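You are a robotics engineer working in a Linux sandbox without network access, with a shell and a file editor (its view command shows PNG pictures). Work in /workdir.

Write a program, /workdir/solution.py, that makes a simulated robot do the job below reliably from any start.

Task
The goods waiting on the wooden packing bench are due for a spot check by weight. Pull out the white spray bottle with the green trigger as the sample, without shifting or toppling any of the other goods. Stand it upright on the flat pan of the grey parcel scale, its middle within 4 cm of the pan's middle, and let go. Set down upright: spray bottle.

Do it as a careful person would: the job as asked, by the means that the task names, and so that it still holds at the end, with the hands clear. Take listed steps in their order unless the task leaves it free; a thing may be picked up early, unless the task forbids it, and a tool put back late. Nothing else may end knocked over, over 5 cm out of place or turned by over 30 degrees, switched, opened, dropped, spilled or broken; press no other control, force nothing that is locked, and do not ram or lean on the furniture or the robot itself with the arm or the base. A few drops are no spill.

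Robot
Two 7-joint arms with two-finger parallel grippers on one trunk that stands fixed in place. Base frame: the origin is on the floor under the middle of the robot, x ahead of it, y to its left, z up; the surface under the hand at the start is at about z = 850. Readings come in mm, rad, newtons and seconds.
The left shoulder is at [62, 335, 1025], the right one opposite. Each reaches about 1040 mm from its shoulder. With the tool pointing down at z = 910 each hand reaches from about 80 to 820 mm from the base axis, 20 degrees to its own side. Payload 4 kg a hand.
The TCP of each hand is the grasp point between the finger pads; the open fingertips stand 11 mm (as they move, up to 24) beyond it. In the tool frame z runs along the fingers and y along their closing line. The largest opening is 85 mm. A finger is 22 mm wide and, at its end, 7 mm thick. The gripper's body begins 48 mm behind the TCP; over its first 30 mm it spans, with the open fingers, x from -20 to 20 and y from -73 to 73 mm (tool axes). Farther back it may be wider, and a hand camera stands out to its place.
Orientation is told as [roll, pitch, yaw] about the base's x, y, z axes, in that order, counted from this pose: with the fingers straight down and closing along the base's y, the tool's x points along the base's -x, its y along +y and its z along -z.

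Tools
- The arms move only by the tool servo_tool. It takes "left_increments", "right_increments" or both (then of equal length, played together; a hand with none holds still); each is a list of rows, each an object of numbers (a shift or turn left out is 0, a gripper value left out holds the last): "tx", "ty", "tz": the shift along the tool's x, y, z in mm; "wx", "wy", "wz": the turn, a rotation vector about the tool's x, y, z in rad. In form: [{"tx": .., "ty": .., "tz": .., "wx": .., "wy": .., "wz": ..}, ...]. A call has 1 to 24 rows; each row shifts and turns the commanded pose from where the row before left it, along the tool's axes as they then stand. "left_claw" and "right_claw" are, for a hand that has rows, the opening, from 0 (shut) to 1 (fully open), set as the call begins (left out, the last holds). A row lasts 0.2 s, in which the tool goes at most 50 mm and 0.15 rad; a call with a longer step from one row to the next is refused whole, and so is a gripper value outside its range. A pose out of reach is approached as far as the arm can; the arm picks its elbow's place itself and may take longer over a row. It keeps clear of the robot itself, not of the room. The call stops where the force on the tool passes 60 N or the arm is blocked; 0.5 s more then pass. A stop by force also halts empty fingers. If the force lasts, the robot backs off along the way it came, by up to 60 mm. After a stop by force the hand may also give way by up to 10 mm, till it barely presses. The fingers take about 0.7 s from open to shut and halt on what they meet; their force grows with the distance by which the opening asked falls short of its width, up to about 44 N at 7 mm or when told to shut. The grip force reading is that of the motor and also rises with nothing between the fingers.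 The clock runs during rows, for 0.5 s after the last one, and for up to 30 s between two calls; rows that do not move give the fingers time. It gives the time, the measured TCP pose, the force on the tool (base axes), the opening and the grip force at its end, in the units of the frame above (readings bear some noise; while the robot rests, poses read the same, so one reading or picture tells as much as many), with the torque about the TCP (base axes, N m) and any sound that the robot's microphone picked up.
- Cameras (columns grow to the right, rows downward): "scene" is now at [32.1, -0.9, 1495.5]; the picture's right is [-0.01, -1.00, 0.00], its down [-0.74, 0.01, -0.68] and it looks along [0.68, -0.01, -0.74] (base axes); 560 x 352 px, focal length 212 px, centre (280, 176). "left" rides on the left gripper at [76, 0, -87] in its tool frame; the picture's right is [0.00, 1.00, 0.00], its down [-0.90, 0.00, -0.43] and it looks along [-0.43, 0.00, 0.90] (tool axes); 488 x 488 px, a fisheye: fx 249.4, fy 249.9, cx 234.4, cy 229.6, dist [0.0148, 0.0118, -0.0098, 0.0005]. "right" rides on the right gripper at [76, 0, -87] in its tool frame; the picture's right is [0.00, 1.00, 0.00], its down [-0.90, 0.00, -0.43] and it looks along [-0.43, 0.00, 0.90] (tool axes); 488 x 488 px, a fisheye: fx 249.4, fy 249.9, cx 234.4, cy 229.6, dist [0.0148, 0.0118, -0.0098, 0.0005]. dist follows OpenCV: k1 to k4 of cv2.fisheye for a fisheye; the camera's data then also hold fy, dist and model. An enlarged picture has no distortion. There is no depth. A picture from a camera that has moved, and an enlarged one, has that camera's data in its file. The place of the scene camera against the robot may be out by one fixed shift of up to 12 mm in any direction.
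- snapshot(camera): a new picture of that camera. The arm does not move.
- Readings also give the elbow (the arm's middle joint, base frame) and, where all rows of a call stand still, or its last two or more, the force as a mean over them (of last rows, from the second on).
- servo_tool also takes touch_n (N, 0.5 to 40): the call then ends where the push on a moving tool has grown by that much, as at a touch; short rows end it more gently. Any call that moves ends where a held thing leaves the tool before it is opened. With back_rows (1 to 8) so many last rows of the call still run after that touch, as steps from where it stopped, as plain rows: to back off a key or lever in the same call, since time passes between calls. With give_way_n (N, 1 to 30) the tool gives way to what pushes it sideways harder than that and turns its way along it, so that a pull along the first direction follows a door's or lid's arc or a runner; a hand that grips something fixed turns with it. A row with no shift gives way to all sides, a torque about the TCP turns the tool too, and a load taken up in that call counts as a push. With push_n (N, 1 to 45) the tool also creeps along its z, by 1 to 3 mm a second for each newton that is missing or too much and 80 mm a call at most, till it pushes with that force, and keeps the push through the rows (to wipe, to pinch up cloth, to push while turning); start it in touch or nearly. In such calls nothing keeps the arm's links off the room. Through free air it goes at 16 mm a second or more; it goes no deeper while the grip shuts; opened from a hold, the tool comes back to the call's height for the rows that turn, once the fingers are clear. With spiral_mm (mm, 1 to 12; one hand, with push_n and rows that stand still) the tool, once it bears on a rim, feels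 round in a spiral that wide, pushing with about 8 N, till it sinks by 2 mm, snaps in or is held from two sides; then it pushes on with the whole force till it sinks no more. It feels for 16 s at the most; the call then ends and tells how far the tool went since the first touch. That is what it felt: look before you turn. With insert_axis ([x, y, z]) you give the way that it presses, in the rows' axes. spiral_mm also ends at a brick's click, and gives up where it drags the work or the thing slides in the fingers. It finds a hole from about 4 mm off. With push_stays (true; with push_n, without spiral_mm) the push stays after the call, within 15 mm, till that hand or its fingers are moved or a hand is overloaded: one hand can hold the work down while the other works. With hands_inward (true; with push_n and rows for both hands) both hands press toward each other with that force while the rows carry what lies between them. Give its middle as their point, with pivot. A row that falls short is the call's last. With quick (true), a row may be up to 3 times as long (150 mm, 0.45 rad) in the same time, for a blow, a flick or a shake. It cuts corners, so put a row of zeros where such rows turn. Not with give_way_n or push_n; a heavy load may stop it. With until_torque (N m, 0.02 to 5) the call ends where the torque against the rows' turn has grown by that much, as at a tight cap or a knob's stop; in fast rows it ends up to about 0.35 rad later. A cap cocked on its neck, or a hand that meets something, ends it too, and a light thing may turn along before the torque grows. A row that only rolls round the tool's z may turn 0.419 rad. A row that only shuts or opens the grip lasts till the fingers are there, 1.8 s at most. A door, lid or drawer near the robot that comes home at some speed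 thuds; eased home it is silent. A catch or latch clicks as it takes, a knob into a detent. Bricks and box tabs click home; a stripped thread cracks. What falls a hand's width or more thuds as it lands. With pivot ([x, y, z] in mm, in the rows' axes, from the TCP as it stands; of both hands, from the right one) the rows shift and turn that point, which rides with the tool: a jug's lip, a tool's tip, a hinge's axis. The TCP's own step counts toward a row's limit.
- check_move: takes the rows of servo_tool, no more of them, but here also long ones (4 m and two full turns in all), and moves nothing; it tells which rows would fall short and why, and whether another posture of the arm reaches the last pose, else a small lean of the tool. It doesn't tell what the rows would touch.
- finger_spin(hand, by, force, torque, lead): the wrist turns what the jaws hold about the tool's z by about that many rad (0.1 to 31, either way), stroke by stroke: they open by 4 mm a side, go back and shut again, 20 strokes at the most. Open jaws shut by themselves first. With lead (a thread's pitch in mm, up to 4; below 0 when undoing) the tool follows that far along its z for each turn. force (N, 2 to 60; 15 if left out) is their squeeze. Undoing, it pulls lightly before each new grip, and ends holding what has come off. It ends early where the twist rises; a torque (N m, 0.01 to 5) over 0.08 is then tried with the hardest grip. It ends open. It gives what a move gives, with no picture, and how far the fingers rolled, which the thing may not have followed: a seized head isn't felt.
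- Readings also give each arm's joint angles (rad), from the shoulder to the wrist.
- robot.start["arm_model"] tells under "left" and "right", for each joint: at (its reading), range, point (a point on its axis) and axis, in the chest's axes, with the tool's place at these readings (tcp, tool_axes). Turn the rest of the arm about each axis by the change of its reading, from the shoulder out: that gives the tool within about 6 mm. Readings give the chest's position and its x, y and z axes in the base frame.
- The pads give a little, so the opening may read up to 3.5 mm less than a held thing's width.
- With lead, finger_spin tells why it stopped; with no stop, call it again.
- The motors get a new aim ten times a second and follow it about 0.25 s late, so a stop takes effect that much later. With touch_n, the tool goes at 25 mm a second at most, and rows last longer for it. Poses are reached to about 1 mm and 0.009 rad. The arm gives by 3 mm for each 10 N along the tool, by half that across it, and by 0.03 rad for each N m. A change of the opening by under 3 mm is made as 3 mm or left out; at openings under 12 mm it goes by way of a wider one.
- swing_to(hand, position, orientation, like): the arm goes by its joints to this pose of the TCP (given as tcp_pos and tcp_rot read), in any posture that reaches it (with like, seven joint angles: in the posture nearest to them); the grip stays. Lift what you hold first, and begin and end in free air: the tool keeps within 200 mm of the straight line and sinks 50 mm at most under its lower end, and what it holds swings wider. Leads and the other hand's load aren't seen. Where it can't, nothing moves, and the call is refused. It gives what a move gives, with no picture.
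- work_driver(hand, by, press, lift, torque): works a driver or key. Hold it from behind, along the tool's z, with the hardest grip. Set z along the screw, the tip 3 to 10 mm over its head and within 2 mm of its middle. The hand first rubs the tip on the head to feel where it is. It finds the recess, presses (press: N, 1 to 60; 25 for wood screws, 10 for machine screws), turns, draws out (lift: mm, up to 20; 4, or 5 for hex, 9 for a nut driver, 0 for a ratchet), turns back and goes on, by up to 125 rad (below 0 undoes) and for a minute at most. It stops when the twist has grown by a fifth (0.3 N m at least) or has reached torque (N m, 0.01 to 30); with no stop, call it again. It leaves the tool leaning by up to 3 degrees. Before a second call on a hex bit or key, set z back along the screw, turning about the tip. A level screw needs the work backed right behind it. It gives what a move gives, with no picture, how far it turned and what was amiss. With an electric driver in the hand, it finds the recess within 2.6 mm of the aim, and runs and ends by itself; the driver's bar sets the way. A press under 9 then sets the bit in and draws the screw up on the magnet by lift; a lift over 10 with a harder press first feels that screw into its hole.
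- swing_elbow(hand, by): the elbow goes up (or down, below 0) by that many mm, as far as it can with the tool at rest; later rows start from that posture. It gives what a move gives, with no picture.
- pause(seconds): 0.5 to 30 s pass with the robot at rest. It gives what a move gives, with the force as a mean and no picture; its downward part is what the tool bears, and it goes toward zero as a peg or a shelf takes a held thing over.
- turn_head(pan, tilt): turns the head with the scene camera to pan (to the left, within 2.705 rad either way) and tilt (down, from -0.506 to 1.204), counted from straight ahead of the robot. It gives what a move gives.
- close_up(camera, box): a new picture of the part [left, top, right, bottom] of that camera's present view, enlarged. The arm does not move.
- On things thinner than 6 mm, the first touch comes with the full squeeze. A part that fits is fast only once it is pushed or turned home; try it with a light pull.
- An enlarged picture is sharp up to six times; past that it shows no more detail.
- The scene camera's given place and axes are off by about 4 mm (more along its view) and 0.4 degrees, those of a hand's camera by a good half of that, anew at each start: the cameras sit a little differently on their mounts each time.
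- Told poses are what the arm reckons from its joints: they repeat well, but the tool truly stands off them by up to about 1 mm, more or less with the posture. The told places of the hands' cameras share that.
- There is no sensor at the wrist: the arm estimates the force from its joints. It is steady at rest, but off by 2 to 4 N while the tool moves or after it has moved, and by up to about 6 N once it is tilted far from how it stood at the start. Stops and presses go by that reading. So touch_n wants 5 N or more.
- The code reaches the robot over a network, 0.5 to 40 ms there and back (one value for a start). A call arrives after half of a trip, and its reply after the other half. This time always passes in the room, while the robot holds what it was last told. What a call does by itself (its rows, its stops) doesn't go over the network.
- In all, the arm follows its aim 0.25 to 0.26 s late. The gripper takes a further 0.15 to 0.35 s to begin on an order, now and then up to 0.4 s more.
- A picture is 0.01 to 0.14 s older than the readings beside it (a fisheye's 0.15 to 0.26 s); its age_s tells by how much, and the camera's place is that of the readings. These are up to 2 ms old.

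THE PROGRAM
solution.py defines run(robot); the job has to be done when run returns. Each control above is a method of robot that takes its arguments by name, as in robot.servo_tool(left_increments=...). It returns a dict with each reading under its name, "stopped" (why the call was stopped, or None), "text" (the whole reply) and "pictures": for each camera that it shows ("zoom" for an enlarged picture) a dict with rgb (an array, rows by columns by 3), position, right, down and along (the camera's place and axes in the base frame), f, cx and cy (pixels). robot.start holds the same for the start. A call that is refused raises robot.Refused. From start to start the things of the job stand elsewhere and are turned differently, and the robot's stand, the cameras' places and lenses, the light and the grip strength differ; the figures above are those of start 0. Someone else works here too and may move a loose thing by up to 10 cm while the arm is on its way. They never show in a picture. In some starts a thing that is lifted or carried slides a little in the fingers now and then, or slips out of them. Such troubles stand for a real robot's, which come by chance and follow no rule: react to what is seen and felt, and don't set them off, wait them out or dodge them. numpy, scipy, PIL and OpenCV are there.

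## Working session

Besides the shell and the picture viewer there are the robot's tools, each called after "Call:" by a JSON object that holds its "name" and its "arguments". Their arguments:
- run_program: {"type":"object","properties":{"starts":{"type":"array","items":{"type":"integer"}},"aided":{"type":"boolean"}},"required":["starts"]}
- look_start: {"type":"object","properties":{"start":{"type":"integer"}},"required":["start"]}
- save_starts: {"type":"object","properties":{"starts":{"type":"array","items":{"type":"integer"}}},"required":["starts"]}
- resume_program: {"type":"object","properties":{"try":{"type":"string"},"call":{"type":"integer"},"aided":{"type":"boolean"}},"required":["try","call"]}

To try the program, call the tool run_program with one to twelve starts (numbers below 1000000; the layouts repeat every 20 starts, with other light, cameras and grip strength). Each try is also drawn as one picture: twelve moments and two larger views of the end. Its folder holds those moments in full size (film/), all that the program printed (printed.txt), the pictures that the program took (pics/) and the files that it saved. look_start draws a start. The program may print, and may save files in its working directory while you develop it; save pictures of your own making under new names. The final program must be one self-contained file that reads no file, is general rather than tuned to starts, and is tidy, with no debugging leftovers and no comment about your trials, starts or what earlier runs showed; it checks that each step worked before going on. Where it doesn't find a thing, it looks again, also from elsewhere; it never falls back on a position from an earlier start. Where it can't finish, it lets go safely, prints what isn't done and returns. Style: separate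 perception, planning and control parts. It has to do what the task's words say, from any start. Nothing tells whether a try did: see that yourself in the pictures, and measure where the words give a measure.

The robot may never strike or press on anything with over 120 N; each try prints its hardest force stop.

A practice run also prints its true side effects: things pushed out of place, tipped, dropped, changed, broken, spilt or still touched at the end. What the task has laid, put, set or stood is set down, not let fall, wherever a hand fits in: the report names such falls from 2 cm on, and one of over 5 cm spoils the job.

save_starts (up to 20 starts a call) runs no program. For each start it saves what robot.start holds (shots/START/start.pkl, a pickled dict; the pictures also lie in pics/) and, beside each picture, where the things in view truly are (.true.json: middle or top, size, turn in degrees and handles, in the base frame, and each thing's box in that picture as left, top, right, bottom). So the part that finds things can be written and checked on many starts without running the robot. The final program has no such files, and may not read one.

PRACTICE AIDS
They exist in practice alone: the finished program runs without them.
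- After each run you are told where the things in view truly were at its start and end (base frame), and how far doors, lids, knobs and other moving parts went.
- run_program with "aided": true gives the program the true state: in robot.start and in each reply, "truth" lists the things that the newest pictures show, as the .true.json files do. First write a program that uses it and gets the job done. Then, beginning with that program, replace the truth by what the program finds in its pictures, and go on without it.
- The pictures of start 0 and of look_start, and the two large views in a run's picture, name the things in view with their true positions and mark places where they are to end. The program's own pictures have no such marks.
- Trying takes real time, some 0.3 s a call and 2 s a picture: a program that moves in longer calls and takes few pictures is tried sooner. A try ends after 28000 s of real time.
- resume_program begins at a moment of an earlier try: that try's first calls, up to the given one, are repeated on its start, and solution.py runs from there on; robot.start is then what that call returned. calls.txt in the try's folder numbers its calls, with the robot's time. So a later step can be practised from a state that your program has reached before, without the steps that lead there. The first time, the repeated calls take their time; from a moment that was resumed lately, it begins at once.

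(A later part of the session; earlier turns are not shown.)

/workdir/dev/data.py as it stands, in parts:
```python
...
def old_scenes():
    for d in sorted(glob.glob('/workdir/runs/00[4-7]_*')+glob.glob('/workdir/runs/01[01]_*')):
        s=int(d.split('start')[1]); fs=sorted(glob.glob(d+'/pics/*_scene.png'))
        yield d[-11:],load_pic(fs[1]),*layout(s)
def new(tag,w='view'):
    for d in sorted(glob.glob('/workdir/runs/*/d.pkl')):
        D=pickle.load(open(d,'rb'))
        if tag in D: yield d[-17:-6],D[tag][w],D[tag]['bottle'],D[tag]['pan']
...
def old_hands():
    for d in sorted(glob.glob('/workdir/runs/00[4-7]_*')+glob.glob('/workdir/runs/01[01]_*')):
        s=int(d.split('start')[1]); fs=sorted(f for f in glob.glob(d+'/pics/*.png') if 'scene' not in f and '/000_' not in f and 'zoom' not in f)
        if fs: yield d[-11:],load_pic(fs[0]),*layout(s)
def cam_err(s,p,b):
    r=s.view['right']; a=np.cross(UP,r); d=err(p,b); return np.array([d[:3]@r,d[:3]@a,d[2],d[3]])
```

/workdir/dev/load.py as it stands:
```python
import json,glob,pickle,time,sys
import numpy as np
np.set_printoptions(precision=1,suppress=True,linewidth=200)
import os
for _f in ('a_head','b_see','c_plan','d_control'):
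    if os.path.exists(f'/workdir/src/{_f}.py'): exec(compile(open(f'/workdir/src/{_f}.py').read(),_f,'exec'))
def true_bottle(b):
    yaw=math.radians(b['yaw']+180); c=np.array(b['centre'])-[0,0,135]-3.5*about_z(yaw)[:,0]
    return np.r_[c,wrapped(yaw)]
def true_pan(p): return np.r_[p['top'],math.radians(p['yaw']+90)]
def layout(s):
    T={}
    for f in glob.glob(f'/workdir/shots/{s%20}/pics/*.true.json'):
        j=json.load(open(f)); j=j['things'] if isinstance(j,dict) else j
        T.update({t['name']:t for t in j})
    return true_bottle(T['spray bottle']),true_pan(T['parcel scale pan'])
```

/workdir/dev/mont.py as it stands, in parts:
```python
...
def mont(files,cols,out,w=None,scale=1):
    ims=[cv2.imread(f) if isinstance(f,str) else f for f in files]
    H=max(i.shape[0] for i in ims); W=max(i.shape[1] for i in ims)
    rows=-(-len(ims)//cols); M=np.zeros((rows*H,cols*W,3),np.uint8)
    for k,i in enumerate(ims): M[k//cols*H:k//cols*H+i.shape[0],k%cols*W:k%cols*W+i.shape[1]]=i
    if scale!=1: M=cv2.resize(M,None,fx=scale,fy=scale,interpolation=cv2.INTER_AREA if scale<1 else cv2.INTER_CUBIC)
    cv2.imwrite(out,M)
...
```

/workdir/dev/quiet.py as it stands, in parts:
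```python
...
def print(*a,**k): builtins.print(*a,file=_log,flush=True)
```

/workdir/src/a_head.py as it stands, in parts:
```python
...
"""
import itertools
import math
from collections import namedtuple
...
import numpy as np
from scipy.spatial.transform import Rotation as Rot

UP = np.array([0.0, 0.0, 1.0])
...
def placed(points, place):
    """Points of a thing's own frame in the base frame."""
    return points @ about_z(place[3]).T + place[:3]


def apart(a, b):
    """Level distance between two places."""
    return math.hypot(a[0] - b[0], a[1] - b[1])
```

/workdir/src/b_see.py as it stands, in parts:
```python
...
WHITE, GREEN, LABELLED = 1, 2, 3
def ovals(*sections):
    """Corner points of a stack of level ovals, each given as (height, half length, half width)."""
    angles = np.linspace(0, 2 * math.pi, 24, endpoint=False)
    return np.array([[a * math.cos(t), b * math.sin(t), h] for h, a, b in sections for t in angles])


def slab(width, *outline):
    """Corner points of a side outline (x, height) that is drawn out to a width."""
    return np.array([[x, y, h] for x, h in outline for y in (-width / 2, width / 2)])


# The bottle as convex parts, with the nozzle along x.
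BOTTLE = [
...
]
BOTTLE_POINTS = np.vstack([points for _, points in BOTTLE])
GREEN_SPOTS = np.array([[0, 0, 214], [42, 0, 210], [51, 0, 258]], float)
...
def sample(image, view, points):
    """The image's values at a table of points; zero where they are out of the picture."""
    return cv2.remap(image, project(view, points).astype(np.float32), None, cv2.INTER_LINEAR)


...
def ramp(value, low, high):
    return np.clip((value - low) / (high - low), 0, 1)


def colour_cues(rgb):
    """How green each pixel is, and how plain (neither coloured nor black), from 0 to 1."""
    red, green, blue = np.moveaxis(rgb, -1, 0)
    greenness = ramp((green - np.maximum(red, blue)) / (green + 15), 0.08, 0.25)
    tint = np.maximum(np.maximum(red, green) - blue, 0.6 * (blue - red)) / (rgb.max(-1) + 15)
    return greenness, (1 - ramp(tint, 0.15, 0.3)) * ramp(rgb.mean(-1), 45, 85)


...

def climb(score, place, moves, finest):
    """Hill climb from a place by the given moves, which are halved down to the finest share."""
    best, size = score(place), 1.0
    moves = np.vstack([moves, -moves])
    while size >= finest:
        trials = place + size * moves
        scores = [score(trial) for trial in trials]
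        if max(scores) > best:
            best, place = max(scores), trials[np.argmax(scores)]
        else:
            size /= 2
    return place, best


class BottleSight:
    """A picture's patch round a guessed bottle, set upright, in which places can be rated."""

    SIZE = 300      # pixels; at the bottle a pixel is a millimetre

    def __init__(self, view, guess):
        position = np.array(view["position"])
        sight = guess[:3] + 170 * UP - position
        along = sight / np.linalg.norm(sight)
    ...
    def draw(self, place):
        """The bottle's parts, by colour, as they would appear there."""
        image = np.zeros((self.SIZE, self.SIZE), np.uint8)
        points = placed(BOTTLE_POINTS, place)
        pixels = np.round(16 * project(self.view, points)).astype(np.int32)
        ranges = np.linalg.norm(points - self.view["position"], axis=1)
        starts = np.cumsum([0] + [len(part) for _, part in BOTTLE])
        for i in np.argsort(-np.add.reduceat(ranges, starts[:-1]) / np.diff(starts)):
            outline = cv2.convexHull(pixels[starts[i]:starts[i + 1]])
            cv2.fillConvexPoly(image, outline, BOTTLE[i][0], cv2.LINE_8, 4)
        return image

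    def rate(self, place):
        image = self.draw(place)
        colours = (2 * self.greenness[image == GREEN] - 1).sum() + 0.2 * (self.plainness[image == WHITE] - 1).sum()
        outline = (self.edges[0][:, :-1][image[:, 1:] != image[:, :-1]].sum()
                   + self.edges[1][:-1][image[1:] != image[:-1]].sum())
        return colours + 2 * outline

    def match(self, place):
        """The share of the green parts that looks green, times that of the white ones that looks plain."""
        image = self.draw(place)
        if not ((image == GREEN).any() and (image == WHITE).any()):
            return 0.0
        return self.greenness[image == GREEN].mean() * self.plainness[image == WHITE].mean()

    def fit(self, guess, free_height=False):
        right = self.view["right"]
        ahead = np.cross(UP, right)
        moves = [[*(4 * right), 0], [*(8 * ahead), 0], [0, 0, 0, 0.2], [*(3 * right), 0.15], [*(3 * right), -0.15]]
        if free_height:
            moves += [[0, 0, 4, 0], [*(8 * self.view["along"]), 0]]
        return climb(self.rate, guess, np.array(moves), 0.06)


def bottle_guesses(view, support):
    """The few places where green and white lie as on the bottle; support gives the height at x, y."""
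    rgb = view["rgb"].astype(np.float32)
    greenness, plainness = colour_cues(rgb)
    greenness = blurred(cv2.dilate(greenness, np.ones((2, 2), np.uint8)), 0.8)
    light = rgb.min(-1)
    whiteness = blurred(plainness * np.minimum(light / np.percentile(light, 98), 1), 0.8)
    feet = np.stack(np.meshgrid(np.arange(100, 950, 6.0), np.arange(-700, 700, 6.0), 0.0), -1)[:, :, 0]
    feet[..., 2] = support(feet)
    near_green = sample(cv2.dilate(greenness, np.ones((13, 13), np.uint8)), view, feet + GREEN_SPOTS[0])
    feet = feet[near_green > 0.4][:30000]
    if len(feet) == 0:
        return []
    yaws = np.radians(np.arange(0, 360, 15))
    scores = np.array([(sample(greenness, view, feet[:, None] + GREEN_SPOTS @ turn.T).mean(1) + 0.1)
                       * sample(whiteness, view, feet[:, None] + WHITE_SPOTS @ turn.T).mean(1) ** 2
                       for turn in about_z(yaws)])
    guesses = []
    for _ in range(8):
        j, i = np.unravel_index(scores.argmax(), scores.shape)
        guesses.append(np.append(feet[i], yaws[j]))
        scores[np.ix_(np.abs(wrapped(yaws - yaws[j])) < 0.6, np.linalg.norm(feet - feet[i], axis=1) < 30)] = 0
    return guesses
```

View /workdir/view/a.png

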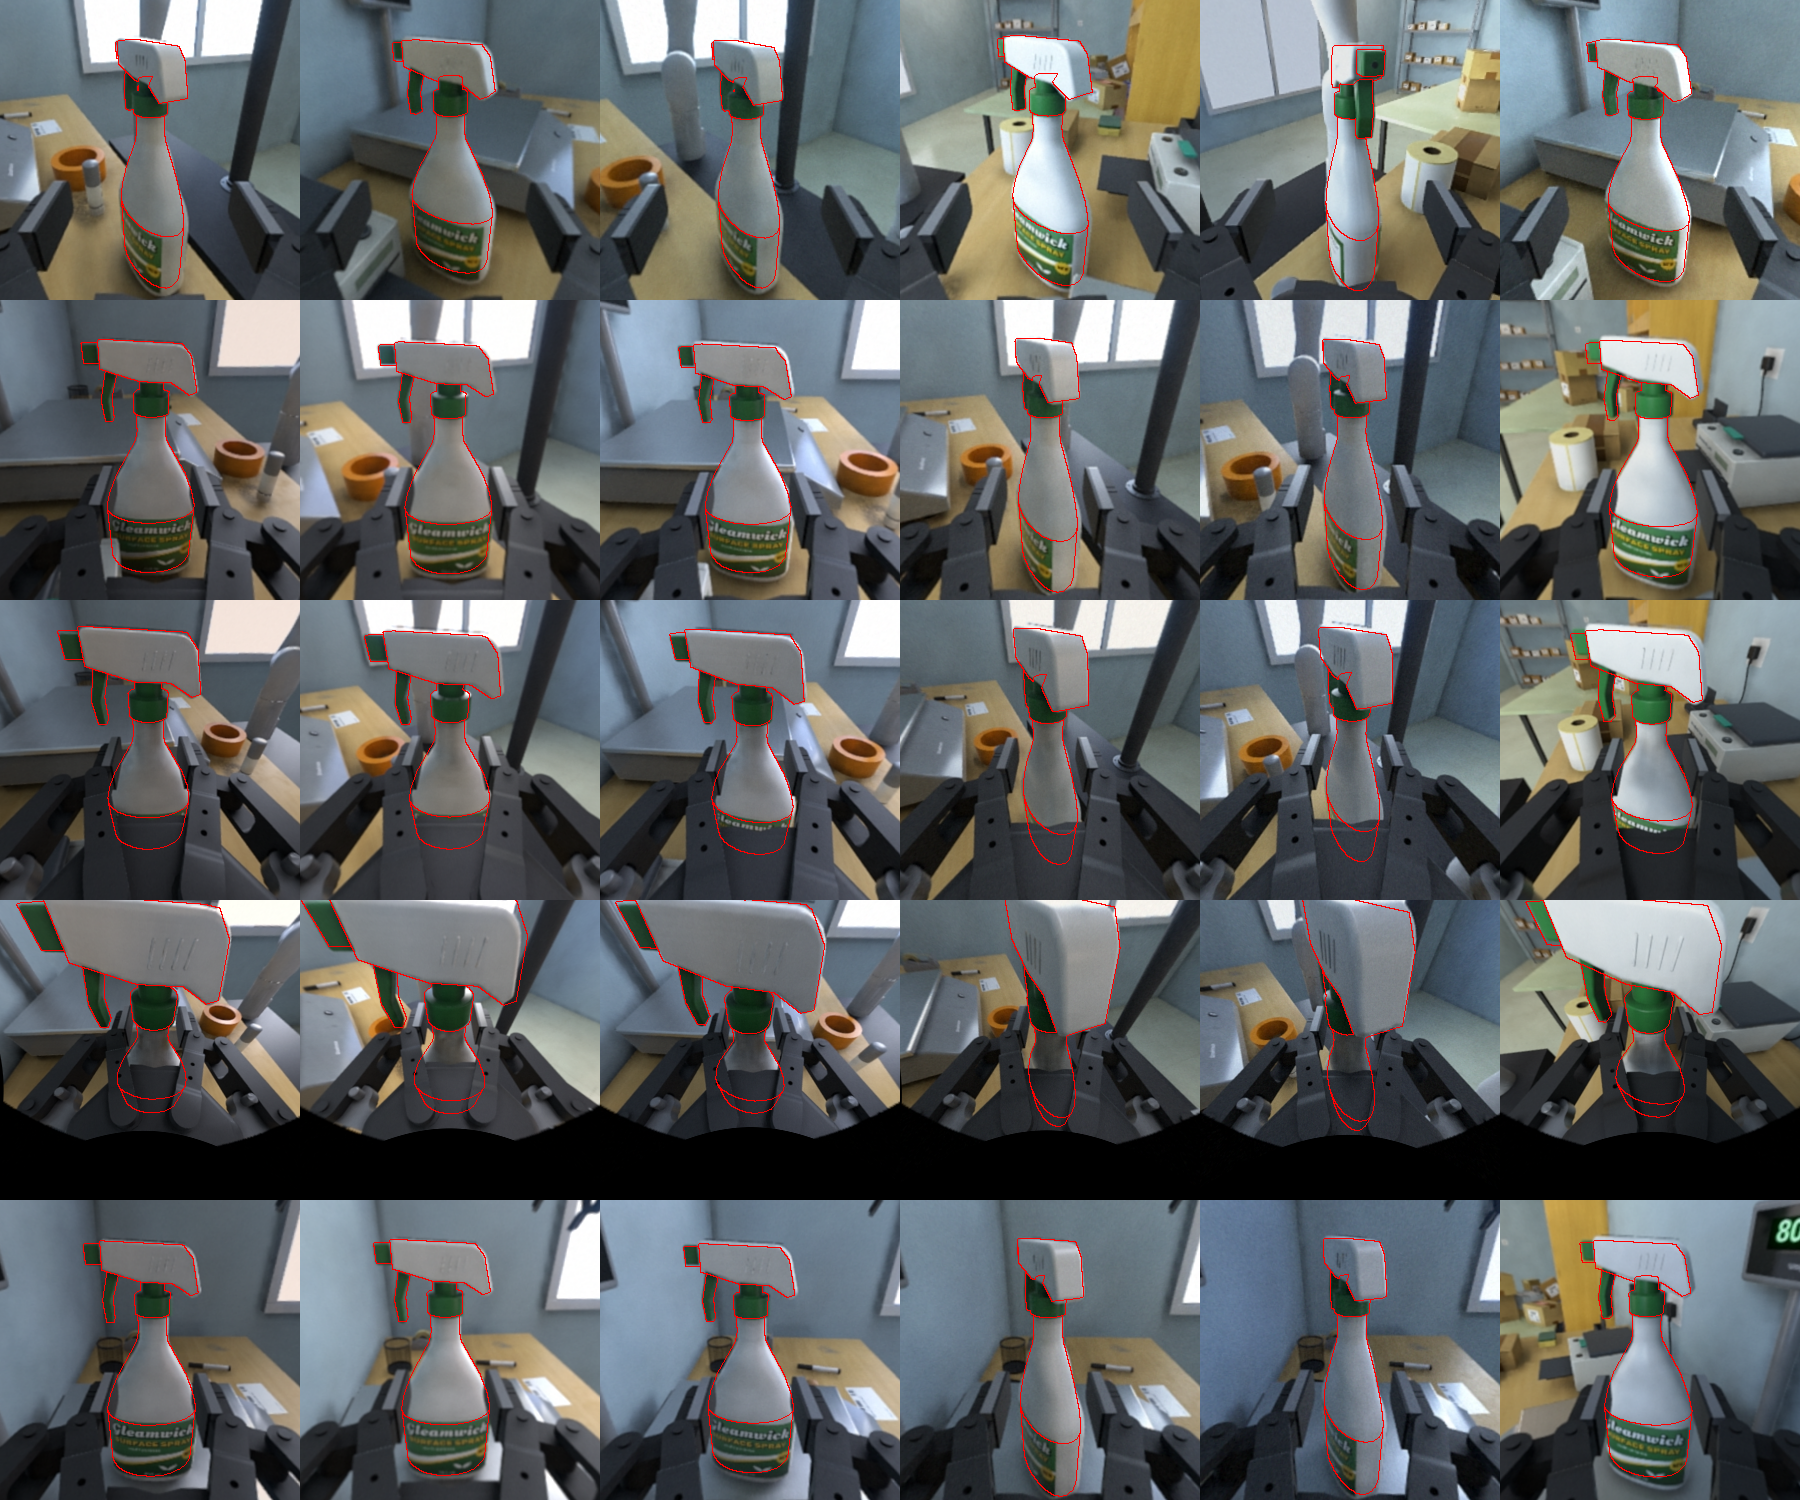

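```bash
cd /workdir; python - <<'E'
s=open('src/b_see.py').read()
s=s.replace('''    """Corner points of a stack of level ovals, each given as (height, half length, half width)."""
    angles = np.linspace(0, 2 * math.pi, 24, endpoint=False)
    return np.array([[a * math.cos(t), b * math.sin(t), h] for h, a, b in sections for t in angles])
''','''    """Corner points of a stack of level ovals: (height, half length, half width, squareness)."""
    angles = np.linspace(0, 2 * math.pi, 24, endpoint=False)
    circle = np.column_stack([np.cos(angles), np.sin(angles)])
    return np.vstack([np.insert(circle * (a, b) / np.linalg.norm(circle, power, 1, True), 2, h, 1)
                      for h, a, b, power in sections])
''')
i=s.index('# The bottle as convex parts'); j=s.index('BOTTLE_POINTS =')
s=s[:i]+'''# The bottle as convex parts, with the nozzle along x. The last two lie over the rest in any view.
BOTTLE = [
    (LABELLED, ovals((0, 49, 26, 2.6), (8, 52, 29, 2.6), (90, 52, 29, 2.6))),
    (WHITE, ovals((90, 52, 29, 2.6), (110, 47, 27, 2.5), (135, 37.5, 23, 2.3), (176, 15.5, 14.5, 2))),
    (WHITE, ovals((176, 15.5, 14.5, 2), (186, 13.5, 13.5, 2))),
    (WHITE, ovals((186, 13.5, 13.5, 2), (206, 13.5, 13.5, 2))),
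    (GREEN, ovals((206, 16, 16, 2), (224, 16, 16, 2))),
    (GREEN, ovals((224, 10.5, 10.5, 2), (237, 10.5, 10.5, 2))),
    (GREEN, slab(11, (31, 241), (39, 244), (45, 219), (37.5, 219))),
    (GREEN, slab(11, (45, 219), (43, 199), (37, 199), (37.5, 219))),
    (WHITE, slab(23, (-32, 255), (-16, 235), (-33, 224.5), (-39, 227))),
    (GREEN, slab(15, (43, 250), (56, 250), (56, 265), (43, 265))),
    (WHITE, slab(23, (-32, 255), (-24, 264), (42, 267), (42.5, 246), (10, 236), (-16, 235))),
]
'''+s[j:]
s=s.replace('''        for i in np.argsort(-np.add.reduceat(ranges, starts[:-1]) / np.diff(starts)):
''','''        ranges = np.add.reduceat(ranges, starts[:-1]) / np.diff(starts)
        ranges[-2:] -= 1000
        for i in np.argsort(-ranges):
''')
open('src/b_see.py','w').write(s)
E
cat > dev/tune.py <<'E'
exec(open('dev/load.py').read()); exec(open('dev/data.py').read())
P=dict(h0=0,a0=49,b0=26,h1=8,a1=52,b1=29,p1=2.6,h2=90,a2=52,b2=29,a3=47,b3=27,p3=2.5,a4=37.5,b4=23,p4=2.3,h5=176,a5=15.5,b5=14.5,r=13.5,
 c0=206,c1=224,cr=16,sr=10.5,tw=11,t0=31,t1=39,t2=45,t3=37.5,th=219,t4=43,t5=37,tb=199,hw=23,k0x=-32,k0h=255,k1x=-16,k1h=235,k2x=-33,k2h=224.5,k3x=-39,k3h=227,
 nw=15,n0=43,n1=56,nl=250,nh=265,k4x=-24,k4h=264,k5x=42,k5h=267,k6x=42.5,k6h=246,k7x=10,k7h=236)
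SRC='''[
    (LABELLED, ovals(({h0}, {a0}, {b0}, {p1}), ({h1}, {a1}, {b1}, {p1}), ({h2}, {a2}, {b2}, {p1}))),
    (WHITE, ovals(({h2}, {a2}, {b2}, {p1}), (110, {a3}, {b3}, {p3}), (135, {a4}, {b4}, {p4}), ({h5}, {a5}, {b5}, 2))),
    (WHITE, ovals(({h5}, {a5}, {b5}, 2), (186, {r}, {r}, 2))),
    (WHITE, ovals((186, {r}, {r}, 2), ({c0}, {r}, {r}, 2))),
    (GREEN, ovals(({c0}, {cr}, {cr}, 2), ({c1}, {cr}, {cr}, 2))),
    (GREEN, ovals(({c1}, {sr}, {sr}, 2), (237, {sr}, {sr}, 2))),
    (GREEN, slab({tw}, ({t0}, 243), ({t1}, 245), ({t2}, {th}), ({t3}, {th}))),
    (GREEN, slab({tw}, ({t2}, {th}), ({t4}, {tb}), ({t5}, {tb}), ({t3}, {th}))),
    (WHITE, slab({hw}, ({k0x}, {k0h}), ({k1x}, {k1h}), ({k2x}, {k2h}), ({k3x}, {k3h}))),
    (GREEN, slab({nw}, ({n0}, {nl}), ({n1}, {nl}), ({n1}, {nh}), ({n0}, {nh}))),
    (WHITE, slab({hw}, ({k0x}, {k0h}), ({k4x}, {k4h}), ({k5x}, {k5h}), ({k6x}, {k6h}), ({k7x}, {k7h}), ({k1x}, {k1h}))),
]'''
def build(P):
    global BOTTLE,BOTTLE_POINTS
    src=SRC.format(**{k:f'{round(v,1):g}' for k,v in P.items()}); BOTTLE=eval(src); BOTTLE_POINTS=np.vstack([p for _,p in BOTTLE]); return src
data=[(v,b,'h') for n,v,b,_ in old_hands() if n[:3] not in('011',) and 'start9' not in n]+[(v,b,'s') for t in('scene','end') for n,v,b,_ in new(t,'zoom')]+[(v,b,'h') for t in('far','near','after') for n,v,b,_ in new(t)]
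S=[BottleSight(v,b) for v,b,_ in data]; B=np.array([b for _,b,_ in data]); hand=np.array([k=='h' for *_,k in data])
X=B.copy()
for it in range(4):
    build(P)
    for i,s in enumerate(S):
        r=s.view['right']; a=np.cross(UP,r)
        lim=1.5 if hand[i] else 8
        X[i]=climb(lambda p:s.rate(p)-(8 if hand[i] else 0)*((p-B[i])[:3]@a)**2,X[i],np.array([[*(2*r),0],[*(2*a),0],[0,0,2,0],[*(3*s.view['along']),0]]),.1)[0]
    E=np.array([cam_err(s,x,b) for s,x,b in zip(S,X,B)]); print(it,E[hand].mean(0),E[hand].std(0),E[~hand].mean(0))
    m=np.median(E[hand],0)
    for i in np.flatnonzero(hand): X[i,:3]-=m[1]*np.cross(UP,S[i].view['right'])+m[2]*UP
    tot=lambda: sum(s.rate(x) for s,x in zip(S,X))
    best=tot()
    for k in P:
        d=.15 if k[0]=='p' else .5
        for sg in (1,-1):
            n=0
            while n<3:
                P[k]+=sg*d; build(P); t=tot()
                if t>best: best=t; n+=1
                else: P[k]-=sg*d; break
            if n: break
    print(round(best/len(S)),flush=True)
src=build(P); print(src); open('dev/model.txt','w').write(src)
E
time python dev/tune.py
```

```text
0 [0.1 0.  2.8 0. ] [1.7 2.1 2.7 0. ] [0.5 3.6 4.4 0. ]
1450
1 [ 0.1 -0.1  1.3  0. ] [1.7 2.2 2.5 0. ] [0.5 2.7 3.9 0. ]
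1571
2 [ 0.1 -0.3  0.2  0. ] [1.7 2.2 2.6 0. ] [0.5 1.6 3.6 0. ]
1651
3 [ 0.1 -0.2  0.4  0. ] [1.7 2.1 2.7 0. ] [0.5 0.3 4.6 0. ]
1652
[
    (LABELLED, ovals((2.5, 49, 24.5, 2.6), (8, 51.5, 28.5, 2.6), (91, 52.5, 29, 2.6))),
    (WHITE, ovals((91, 52.5, 29, 2.6), (110, 48.5, 28, 2.6), (135, 38.5, 24, 2), (178, 15.5, 16, 2))),
    (WHITE, ovals((178, 15.5, 16, 2), (186, 13.5, 13.5, 2))),
    (WHITE, ovals((186, 13.5, 13.5, 2), (209.5, 13.5, 13.5, 2))),
    (GREEN, ovals((209.5, 15, 15, 2), (224, 15, 15, 2))),
    (GREEN, ovals((224, 9.5, 9.5, 2), (237, 9.5, 9.5, 2))),
    (GREEN, slab(10.5, (34, 243), (39, 245), (45.5, 220), (40, 220))),
    (GREEN, slab(10.5, (45.5, 220), (42, 202.5), (39, 202.5), (40, 220))),
    (WHITE, slab(23, (-32.5, 257), (-17, 237.5), (-33, 226.5), (-38.5, 230.5))),
    (GREEN, slab(13.5, (44, 253), (56, 253), (56, 266), (44, 266))),
    (WHITE, slab(23, (-32.5, 257), (-24, 265.5), (43, 268), (42, 249), (8, 239.5), (-17, 237.5))),
]
real	0m59.167s
user	0m45.179s
sys	0m0.564s
```

```bash
cd /workdir; cat > dev/setmodel.py <<'E'
s=open('src/b_see.py').read(); i=s.index('BOTTLE = ['); j=s.index('BOTTLE_POINTS =')
open('src/b_see.py','w').write(s[:i]+'BOTTLE = '+open('dev/model.txt').read()+'\n'+s[j:])
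E
python dev/setmodel.py
cat > dev/t7.py <<'E'
exec(open('dev/load.py').read()); exec(open('dev/data.py').read())
np.set_printoptions(precision=2)
for tag,data in (('old',old_hands()),('scene',old_scenes()),('after',new('after')),('end',new('end','zoom'))):
  A=[]
  for n,v,b,pan in data:
    s=BottleSight(v,b); p,sc=s.fit(b); p,sc=s.fit(p,True); L=s.draw(p)
    m=cv2.erode((L==GREEN).astype(np.uint8),np.ones((3,3),np.uint8))>0
    c=s.rgb[m]; w=s.rgb[cv2.erode((L==WHITE).astype(np.uint8),np.ones((5,5),np.uint8))>0]
    gr=(c[:,1]-c[:,0])/(c[:,1]+15); gb=(c[:,1]-c[:,2])/(c[:,1]+15)
    A.append(np.r_[np.percentile(gr,[20,50]),np.percentile(gb,[20,50]),np.median(c[:,1]),np.median(w,0),np.median((w[:,2]-w[:,0])/w.max(1))])
  A=np.array(A); print(tag); print(A.min(0)); print(np.median(A,0)); print(A.max(0))
E
python dev/t7.py
```

```text
old
[  0.23   0.32   0.16   0.22  55.41 112.05 117.33  99.38  -0.18]
[  0.38   0.42   0.27   0.31  81.84 166.75 181.66 191.68   0.09]
[  0.49   0.52   0.39   0.41 152.27 254.   254.67 254.96   0.17]
scene
[  0.26   0.32   0.1    0.24  66.4  158.07 173.7  183.96   0.04]
[  0.4    0.46   0.31   0.35  92.08 188.02 204.05 215.27   0.11]
[  0.47   0.52   0.4    0.42 140.45 245.04 254.59 254.78   0.23]
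after
[  0.33   0.37   0.18   0.23  52.7  112.38 112.88 114.41   0.01]
[  0.35   0.39   0.24   0.29  60.96 127.72 132.36 139.5    0.07]
[  0.4    0.45   0.27   0.31  83.56 157.32 172.23 189.12   0.17]
end
[  0.36   0.41   0.21   0.31  78.61 162.31 179.74 200.29   0.06]
[  0.42   0.46   0.27   0.32  90.23 208.06 219.08 237.29   0.13]
[  0.44   0.47   0.31   0.34 109.05 231.96 244.   254.59   0.19]
```

```bash
cd /workdir; python - <<'E'
s=open('src/b_see.py').read()
s=s.replace("0.08, 0.25)","0.07, 0.21)").replace("ramp(tint, 0.15, 0.3)","ramp(tint, 0.2, 0.35)")
i=s.index('    def fit(self'); j=s.index('def bottle_guesses')
s=s[:i]+'''    def fit(self, guess, reach=0, free_height=False):
        """The best rated place, and its rating, from a guess that is off by the reach at most."""
        right, ahead, along = (np.append(axis, 0) for axis in (
            self.view["right"], np.cross(UP, self.view["right"]), self.view["along"]))
        height, turn = np.eye(4)[2:]
        nearby = itertools.product(range(-(reach // 5), reach // 5 + 1), range(-(reach // 12), reach // 12 + 1))
        place = max((guess + 5 * i * right + 12 * j * ahead for i, j in nearby), key=self.rate)
        moves = [4 * right, 8 * ahead, 0.2 * turn, 3 * right + 0.15 * turn, 3 * right - 0.15 * turn]
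        if free_height:
            moves += [4 * height, 8 * along]
        return climb(self.rate, place, np.array(moves), 0.06)


'''+s[j:]
open('src/b_see.py','w').write(s)
E
cat > dev/t6.py <<'E'
exec(open('dev/load.py').read()); exec(open('dev/data.py').read())
rng=np.random.default_rng(0)
ims=[]
for tag,data,R in (('old',old_hands(),30),('far',new('far'),30),('near',new('near'),6),('at',new('at'),4),('after',new('after'),15)):
  E=[]; M=[]; F=[]
  for n,v,b,pan in data:
   for k in range(2):
    g=b+np.r_[rng.uniform(-R*.8,R*.8,2),0,rng.uniform(-.05,.05)]
    s=BottleSight(v,g); p2,sc2=s.fit(g,R+6,True); e=cam_err(s,p2,b)
    if abs(e[0])>3.5 or abs(e[1])>5 or abs(e[3])>5: print(tag,n,e,round(sc2),round(s.match(p2),2))
    E.append(e); M.append(s.match(p2))
   a=rng.uniform(0,6.3); g=b+np.r_[np.cos(a)*80,np.sin(a)*80,0,rng.uniform(-1,1)]
   s=BottleSight(v,g); p2,sc2=s.fit(g,R+6,True)
   if apart(p2,b)>10 and apart(p2,g)<40: F.append(s.match(p2))
  print(tag,np.mean(E,0),np.std(E,0),np.abs(E).max(0),'match',round(min(M),2),'false',np.sort(F)[::-1][:5]*100)
E
time python dev/t6.py
```

```text
old /004_start0 [-2.1 11.9 -3.5  2.4] 1482 0.81
old /005_start7 [ 4.4  3.2  0.6 -0.5] 2630 0.94
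old /005_start7 [ 4.9  4.1  0.  -1.2] 2643 0.94
old /005_start9 [-3.2 -5.3 -3.   1.6] 3329 0.94
old 006_start13 [-3.7 -2.1  1.4  0.2] 1213 0.94
old /006_start2 [-1.2 -7.1  3.2 -0. ] 978 0.92
old /006_start2 [ 0.7 -7.1  3.2  0.3] 971 0.92
old 007_start18 [-2.3 -8.6  9.9  0.9] 1440 0.83
old 007_start19 [ 0.9  9.1 -6.8  0.7] 774 0.94
old 007_start27 [ 0.9  6.8 -3.5 -0.4] 842 0.93
old 011_start14 [ 2.1 -6.5 -1.  -5. ] 2286 0.84
old 011_start14 [ 1.6 -5.  -1.3 -4.1] 2134 0.85
old 011_start16 [-2.9 -7.6  4.   1. ] 2644 0.9
old 011_start16 [-1.7 -8.3  4.2  0.1] 3157 0.9
old [-0.1 -0.8  0.8 -0.1] [2.1 3.9 3.4 1.1] [ 4.9 11.9  9.9  5. ] match 0.73 false []
far 012_start21 [ 0.4  8.3 -3.7 -0.3] 2104 0.9
far 012_start24 [-0.6  3.6 -2.9 12.4] 1461 0.63
far 012_start24 [-1.8  7.6 -3.5 -0.6] 1512 0.66
far 012_start25 [ 0.4  5.1 -4.5  2.2] 2630 0.9
far 012_start43 [ 1.4 -5.5  1.5  0.1] 3016 0.94
far 012_start43 [ 0.5 -5.9  1.8 -0. ] 3067 0.93
far [ 0.1  2.1 -1.9  1.2] [0.9 4.4 2.1 3.5] [ 1.8  8.3  4.5 12.4] match 0.63 false []
near 012_start43 [ 0.9 -6.9  1.5 -1. ] 3130 0.94
near [ 0.2  0.5 -1.7  0. ] [0.5 3.1 1.2 1.7] [0.9 6.9 3.4 3.6] match 0.74 false [79.]
at [ 0.4  0.9 -2.1  0.1] [0.7 2.6 1.5 0.5] [1.7 4.7 4.2 0.9] match 0.58 false [49.7 26.8 12.4  0. ]
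after 012_start21 [ 0.2  8.7 -3.1  1.3] 2316 0.88
after 012_start24 [-1.8  9.3 -3.1  0.3] 2392 0.91
after 012_start24 [-1.4  8.7 -2.8  0.2] 2522 0.91
after 012_start40 [ 0.7  8.6 -3.6  1.3] 1560 0.88
after 012_start40 [ 0.6  8.8 -3.6  2. ] 1523 0.87
after 012_start42 [-0.5  8.  -1.9  1.2] 1326 0.8
after 012_start42 [-0.3 14.2 -3.6  0.7] 1206 0.84
after [ 0.2  5.7 -2.5  0.7] [0.9 5.4 1.6 1.1] [ 1.8 14.2  4.   2. ] match 0.8 false []
real	0m56.041s
user	0m45.234s
sys	0m0.667s
```

```bash
cd /workdir; sed -i 's/return colours + 2 \* outline/return colours + 6 * outline/' src/b_see.py
python - <<'E'
s=open('dev/tune.py').read()
s=s.replace("for it in range(4):","for it in range(5):").replace("s.rate(p)-(8 if hand[i] else 0)*((p-B[i])[:3]@a)**2","s.rate(p)-(12 if hand[i] else 2)*(((p-B[i])[:3]@a)**2+(p-B[i])[2]**2)")
s=s.replace("if n[:3] not in('011',) and 'start9' not in n","if n[:3] not in('006','007')").replace("for t in('far','near','after')","for t in('far','near','at','after')")
open('dev/tune.py','w').write(s)
E
python dev/tune.py; python dev/setmodel.py
cat > dev/t6.py <<'E'
exec(open('dev/load.py').read()); exec(open('dev/data.py').read())
rng=np.random.default_rng(0)
for tag,data,R in (('old',[d for d in old_hands() if d[0][:3] not in('006','007')],25),('far',new('far'),25),('near',new('near'),6),('at',new('at'),4),('after',new('after'),15)):
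  E=[]; M=[]
  for n,v,b,pan in data:
   for k in range(2):
    g=b+np.r_[rng.uniform(-R*.8,R*.8,2),0,rng.uniform(-.05,.05)]
    s=BottleSight(v,g); p,sc=s.fit(g,R+6); p2,sc2=s.fit(p,0,True); e=np.r_[cam_err(s,p,b),cam_err(s,p2,b)]
    if abs(e[0])>3.5 or abs(e[1])>6 or abs(e[3])>5: print(tag,n,e,round(sc2),round(s.match(p2),2))
    E.append(e); M.append(s.match(p2))
  print(tag,np.mean(E,0),np.std(E,0),np.abs(E).max(0),'match',round(min(M),2))
E
python dev/t6.py
```

```text
0 [0.  0.6 1.8 0. ] [1.6 2.1 1.7 0. ] [0.8 0.4 4.2 0. ]
3641
1 [ 0.  -0.4  0.3  0. ] [1.6 2.3 1.6 0. ] [ 0.9 -3.   6.5  0. ]
3971
2 [ 0.1 -0.3  0.   0. ] [1.6 2.3 1.6 0. ] [ 0.9 -2.7  6.5  0. ]
4004
3 [ 0.1 -0.4  0.5  0. ] [1.6 2.2 1.6 0. ] [ 0.9 -2.6  6.8  0. ]
4023
4 [ 0.1 -0.5  0.2  0. ] [1.6 2.2 1.6 0. ] [ 0.9 -2.6  6.6  0. ]
4049
[
    (LABELLED, ovals((2, 48.5, 24.5, 2.6), (8.5, 51, 28.5, 2.6), (90.5, 53, 29, 2.6))),
    (WHITE, ovals((90.5, 53, 29, 2.6), (110, 49.5, 27, 2.6), (135, 37.5, 22.5, 2.4), (177, 15, 16, 2))),
    (WHITE, ovals((177, 15, 16, 2), (186, 13.5, 13.5, 2))),
    (WHITE, ovals((186, 13.5, 13.5, 2), (208, 13.5, 13.5, 2))),
    (GREEN, ovals((208, 15, 15, 2), (224, 15, 15, 2))),
    (GREEN, ovals((224, 9.5, 9.5, 2), (237, 9.5, 9.5, 2))),
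    (GREEN, slab(11, (33, 243), (38.5, 245), (45, 221), (39.5, 221))),
    (GREEN, slab(11, (45, 221), (42.5, 201.5), (39, 201.5), (39.5, 221))),
    (WHITE, slab(22.5, (-32, 255.5), (-16.5, 236.5), (-33, 225), (-39, 229.5))),
    (GREEN, slab(13.5, (44, 251), (55.5, 251), (55.5, 265), (44, 265))),
    (WHITE, slab(22.5, (-32, 255.5), (-26, 263), (42, 266.5), (42, 247.5), (7.5, 238), (-16.5, 236.5))),
]
old /004_start1 [3.6 2.4 0.  2.9 3.6 2.4 0.  2.9] 4951 0.87
old /005_start3 [ 1.4  8.2  0.   3.   1.3 -1.2  2.8  0.5] 4479 0.91
old /005_start7 [ 4.4  3.6  0.  -1.   4.4  2.7  1.5 -1. ] 4691 0.91
old /005_start7 [ 4.  10.6  0.  -2.9  4.  10.2  0.3 -2.9] 3823 0.91
old /005_start9 [-3.5 -8.   0.   1.9 -3.5 -8.4  0.2  1.9] 4444 0.89
old /005_start9 [-2.8 -8.8  0.   1.7 -2.8 -8.8  0.   1.7] 4360 0.89
old /006_start2 [-0.5 -7.5  0.   0.5 -0.5 -7.5  6.5  0.5] 2134 0.88
old /006_start2 [ 0.6 -7.4  0.   0.6  0.6 -7.4  6.5 -0.1] 2135 0.88
old 010_start27 [ 2.5  8.9  0.  -3.   2.5  0.   2.3 -0.1] 3908 0.9
old 011_start14 [-1.8  8.9  0.  -0.3  0.4  0.  -1.8  1.3] 4776 0.88
old 011_start16 [-4.3  3.3  0.   8.3 -1.8 -8.8  5.6 -0.1] 5964 0.87
old 011_start16 [-4.   8.3  0.   6.8 -2.6 -6.3  5.4  9.3] 5324 0.87
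old [-0.3  0.8  0.   0.3 -0.2 -1.   0.9  0.5] [2.4 5.  0.  2.5 2.2 4.1 2.2 1.9] [ 4.4 10.6  0.   8.3  4.4 10.2  6.5  9.3] match 0.72
far 012_start21 [ 0.3  1.1  0.  13.4  0.3  1.6 -1.   1.2] 4667 0.85
far 012_start21 [ 0.   1.4  0.  13.6  0.   1.4 -1.   0.7] 4551 0.85
far 012_start43 [0.3 4.6 0.  6.2 0.3 4.2 0.2 6.2] 4371 0.95
far [ 0.2  0.9  0.   3.   0.2  1.2 -0.5  1.7] [0.8 3.  0.  5.2 0.8 2.5 1.  3.4] [ 1.4  5.   0.  13.6  1.4  4.4  2.  10.5] match 0.61
near 012_start24 [ 0.3  1.5  0.  19.3  0.3  1.5 -0.2 19.3] 3763 0.65
near [ 0.2  0.1  0.   1.9  0.2  0.4 -0.3  2.2] [0.4 1.8 0.  5.6 0.4 1.3 0.7 5.4] [ 0.8  3.9  0.  19.3  0.9  2.2  1.5 19.3] match 0.65
at 012_start42 [ 2.4 -1.5  0.  -6.3  0.3 -0.5  2.5 -0.4] 1551 0.55
at [ 0.1  0.7  0.  -0.7  0.1  0.8 -0.1  0. ] [1.  1.2 0.  2.2 0.8 1.2 1.  1.1] [2.4 2.4 0.  6.3 1.3 2.4 2.5 2.4] match 0.55
after 012_start25 [ 2.5 -9.   0.  -3.9  2.5 -9.5  0.7 -3.9] 3725 0.7
after 012_start42 [0.  6.1 0.  1.4 0.  6.7 0.2 1.4] 2672 0.76
after 012_start42 [0.2 6.6 0.  1.3 0.2 6.6 0.  1.3] 2845 0.77
after [ 0.5  0.7  0.   0.5  0.5  1.1 -0.1  0.7] [0.9 4.4 0.  1.9 1.  4.5 0.9 2.2] [2.5 9.  0.  4.9 2.5 9.5 2.2 4.9] match 0.7
```

```bash
cd /workdir; python - <<'E'
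s=open('src/b_see.py').read()
i=s.index('def climb'); j=s.index('class BottleSight')
s=s[:i]+'''def best_place(rate, guess, reach, rounds):
    """The best rated place within the reach of a guess (for each of x, y, z, yaw), and its rating."""
    found = differential_evolution(lambda offset: -rate(guess + offset), [(-r, r) for r in reach],
                                   x0=np.zeros(4), popsize=9, maxiter=rounds, tol=0, seed=0, polish=False)
    return guess + found.x, -found.fun


'''+s[j:]
i=s.index('    def fit(self'); j=s.index('def bottle_guesses')
s=s[:i]+'\n'+s[j:]
open('src/b_see.py','w').write(s)
s=open('src/a_head.py').read()
s=s.replace("from scipy.spatial","from scipy.optimize import differential_evolution\nfrom scipy.spatial").replace("import itertools\n","")
open('src/a_head.py','w').write(s)
E
cat > dev/t6.py <<'E'
exec(open('dev/load.py').read()); exec(open('dev/data.py').read())
rng=np.random.default_rng(0)
for tag,data,R in (('old',[d for d in old_hands() if d[0][:3] not in('006','007')],25),('far',new('far'),25),('near',new('near'),8),('at',new('at'),5),('after',new('after'),15)):
  E=[]; M=[]; t=time.time()
  for n,v,b,pan in data:
   for k in range(2):
    g=b+np.r_[rng.uniform(-R*.8,R*.8,2),0,rng.uniform(-.05,.05)]
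    s=BottleSight(v,g); p,sc=best_place(s.rate,g,[R+10,R+10,4,.3],30); e=cam_err(s,p,b)
    if abs(e[0])>3.5 or abs(e[1])>5 or abs(e[3])>5: print(tag,n,e,round(sc),round(s.match(p),2))
    E.append(e); M.append(s.match(p))
  print(tag,np.mean(E,0),np.std(E,0),np.abs(E).max(0),'match',round(min(M),2),(time.time()-t)/len(M))
E
python dev/t6.py
```

```text
old /005_start7 [ 4.4  2.4  1.7 -0.4] 4709 0.91
old /005_start7 [ 4.5  3.1  1.7 -0.4] 4520 0.92
old /005_start9 [-3.5 -8.4 -0.1  2.6] 4407 0.9
old /006_start2 [-0.5 -7.3  4.   0.3] 2062 0.88
old /006_start2 [ 0.6 -7.3  4.   0.3] 2031 0.88
old 011_start16 [-2.1 -7.4  4.   1.5] 4760 0.85
old 011_start16 [-2.6 -6.3  4.   6.2] 4593 0.83
old [-0.2 -1.2  0.7  0.5] [2.2 3.3 1.8 1.3] [4.5 8.4 4.  6.2] match 0.72 0.9221627837733218
far 012_start43 [ 0.8 -6.5  3.  -0.1] 5756 0.92
far 012_start43 [ 1.4 -6.5  3.1 -0.2] 5629 0.92
far [ 0.4 -0.6 -0.1 -0.2] [0.9 3.2 1.6 1. ] [1.5 6.5 3.1 2.1] match 0.61 0.8704314827919006
near 012_start43 [ 1.1 -5.4  2.3  0.5] 5512 0.95
near 012_start43 [ 0.8 -5.7  2.5 -0.4] 5627 0.95
near [ 0.3 -0.3 -0.  -0.1] [0.5 2.7 1.2 0.8] [1.1 5.7 2.5 1.7] match 0.71 0.9308612744013468
at [ 0.3  0.1  0.1 -0.2] [0.7 2.5 1.1 0.3] [1.3 4.2 1.7 0.7] match 0.57 0.9174314141273499
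after 012_start43 [ 0.9 -5.6  2.1 -2. ] 4423 0.83
after 012_start43 [ 0.7 -6.   2.3 -1.1] 4397 0.83
after [ 0.4 -0.2  0.1  0.1] [0.9 3.  1.3 1.3] [1.9 6.  2.3 3.4] match 0.75 0.9559711813926697
```

```bash
cd /workdir; cat > dev/t8.py <<'E'
exec(open('dev/load.py').read()); exec(open('dev/data.py').read())
ims=[]
def rect(v,pan):
    X,Y=np.meshgrid(np.arange(260,-300,-1.5),np.arange(260,-260,-1.5),indexing='ij')
    im=sample(v['rgb'],v,placed(np.stack([X,Y,0*X],-1),pan))[...,::-1].copy()
    for x in (-165,165):
        for y in (-178,178): cv2.circle(im,(int((260-y)/1.5),int((260-x)/1.5)),2,(0,0,255),-1)
    return im
for d in ('012_start21','012_start43','012_start24'):
    D=pickle.load(open(f'runs/{d}/d.pkl','rb')); pan=D['scene']['pan']
    ims+=[rect(v,pan) for v in (D['scene']['view'],D['hover_scene']['view'],D['end']['view'],D['start']['left'],D['start']['right'])]
mont(ims,5,'view/a.png')
E
python dev/t8.py
```

```text
(no output)
```

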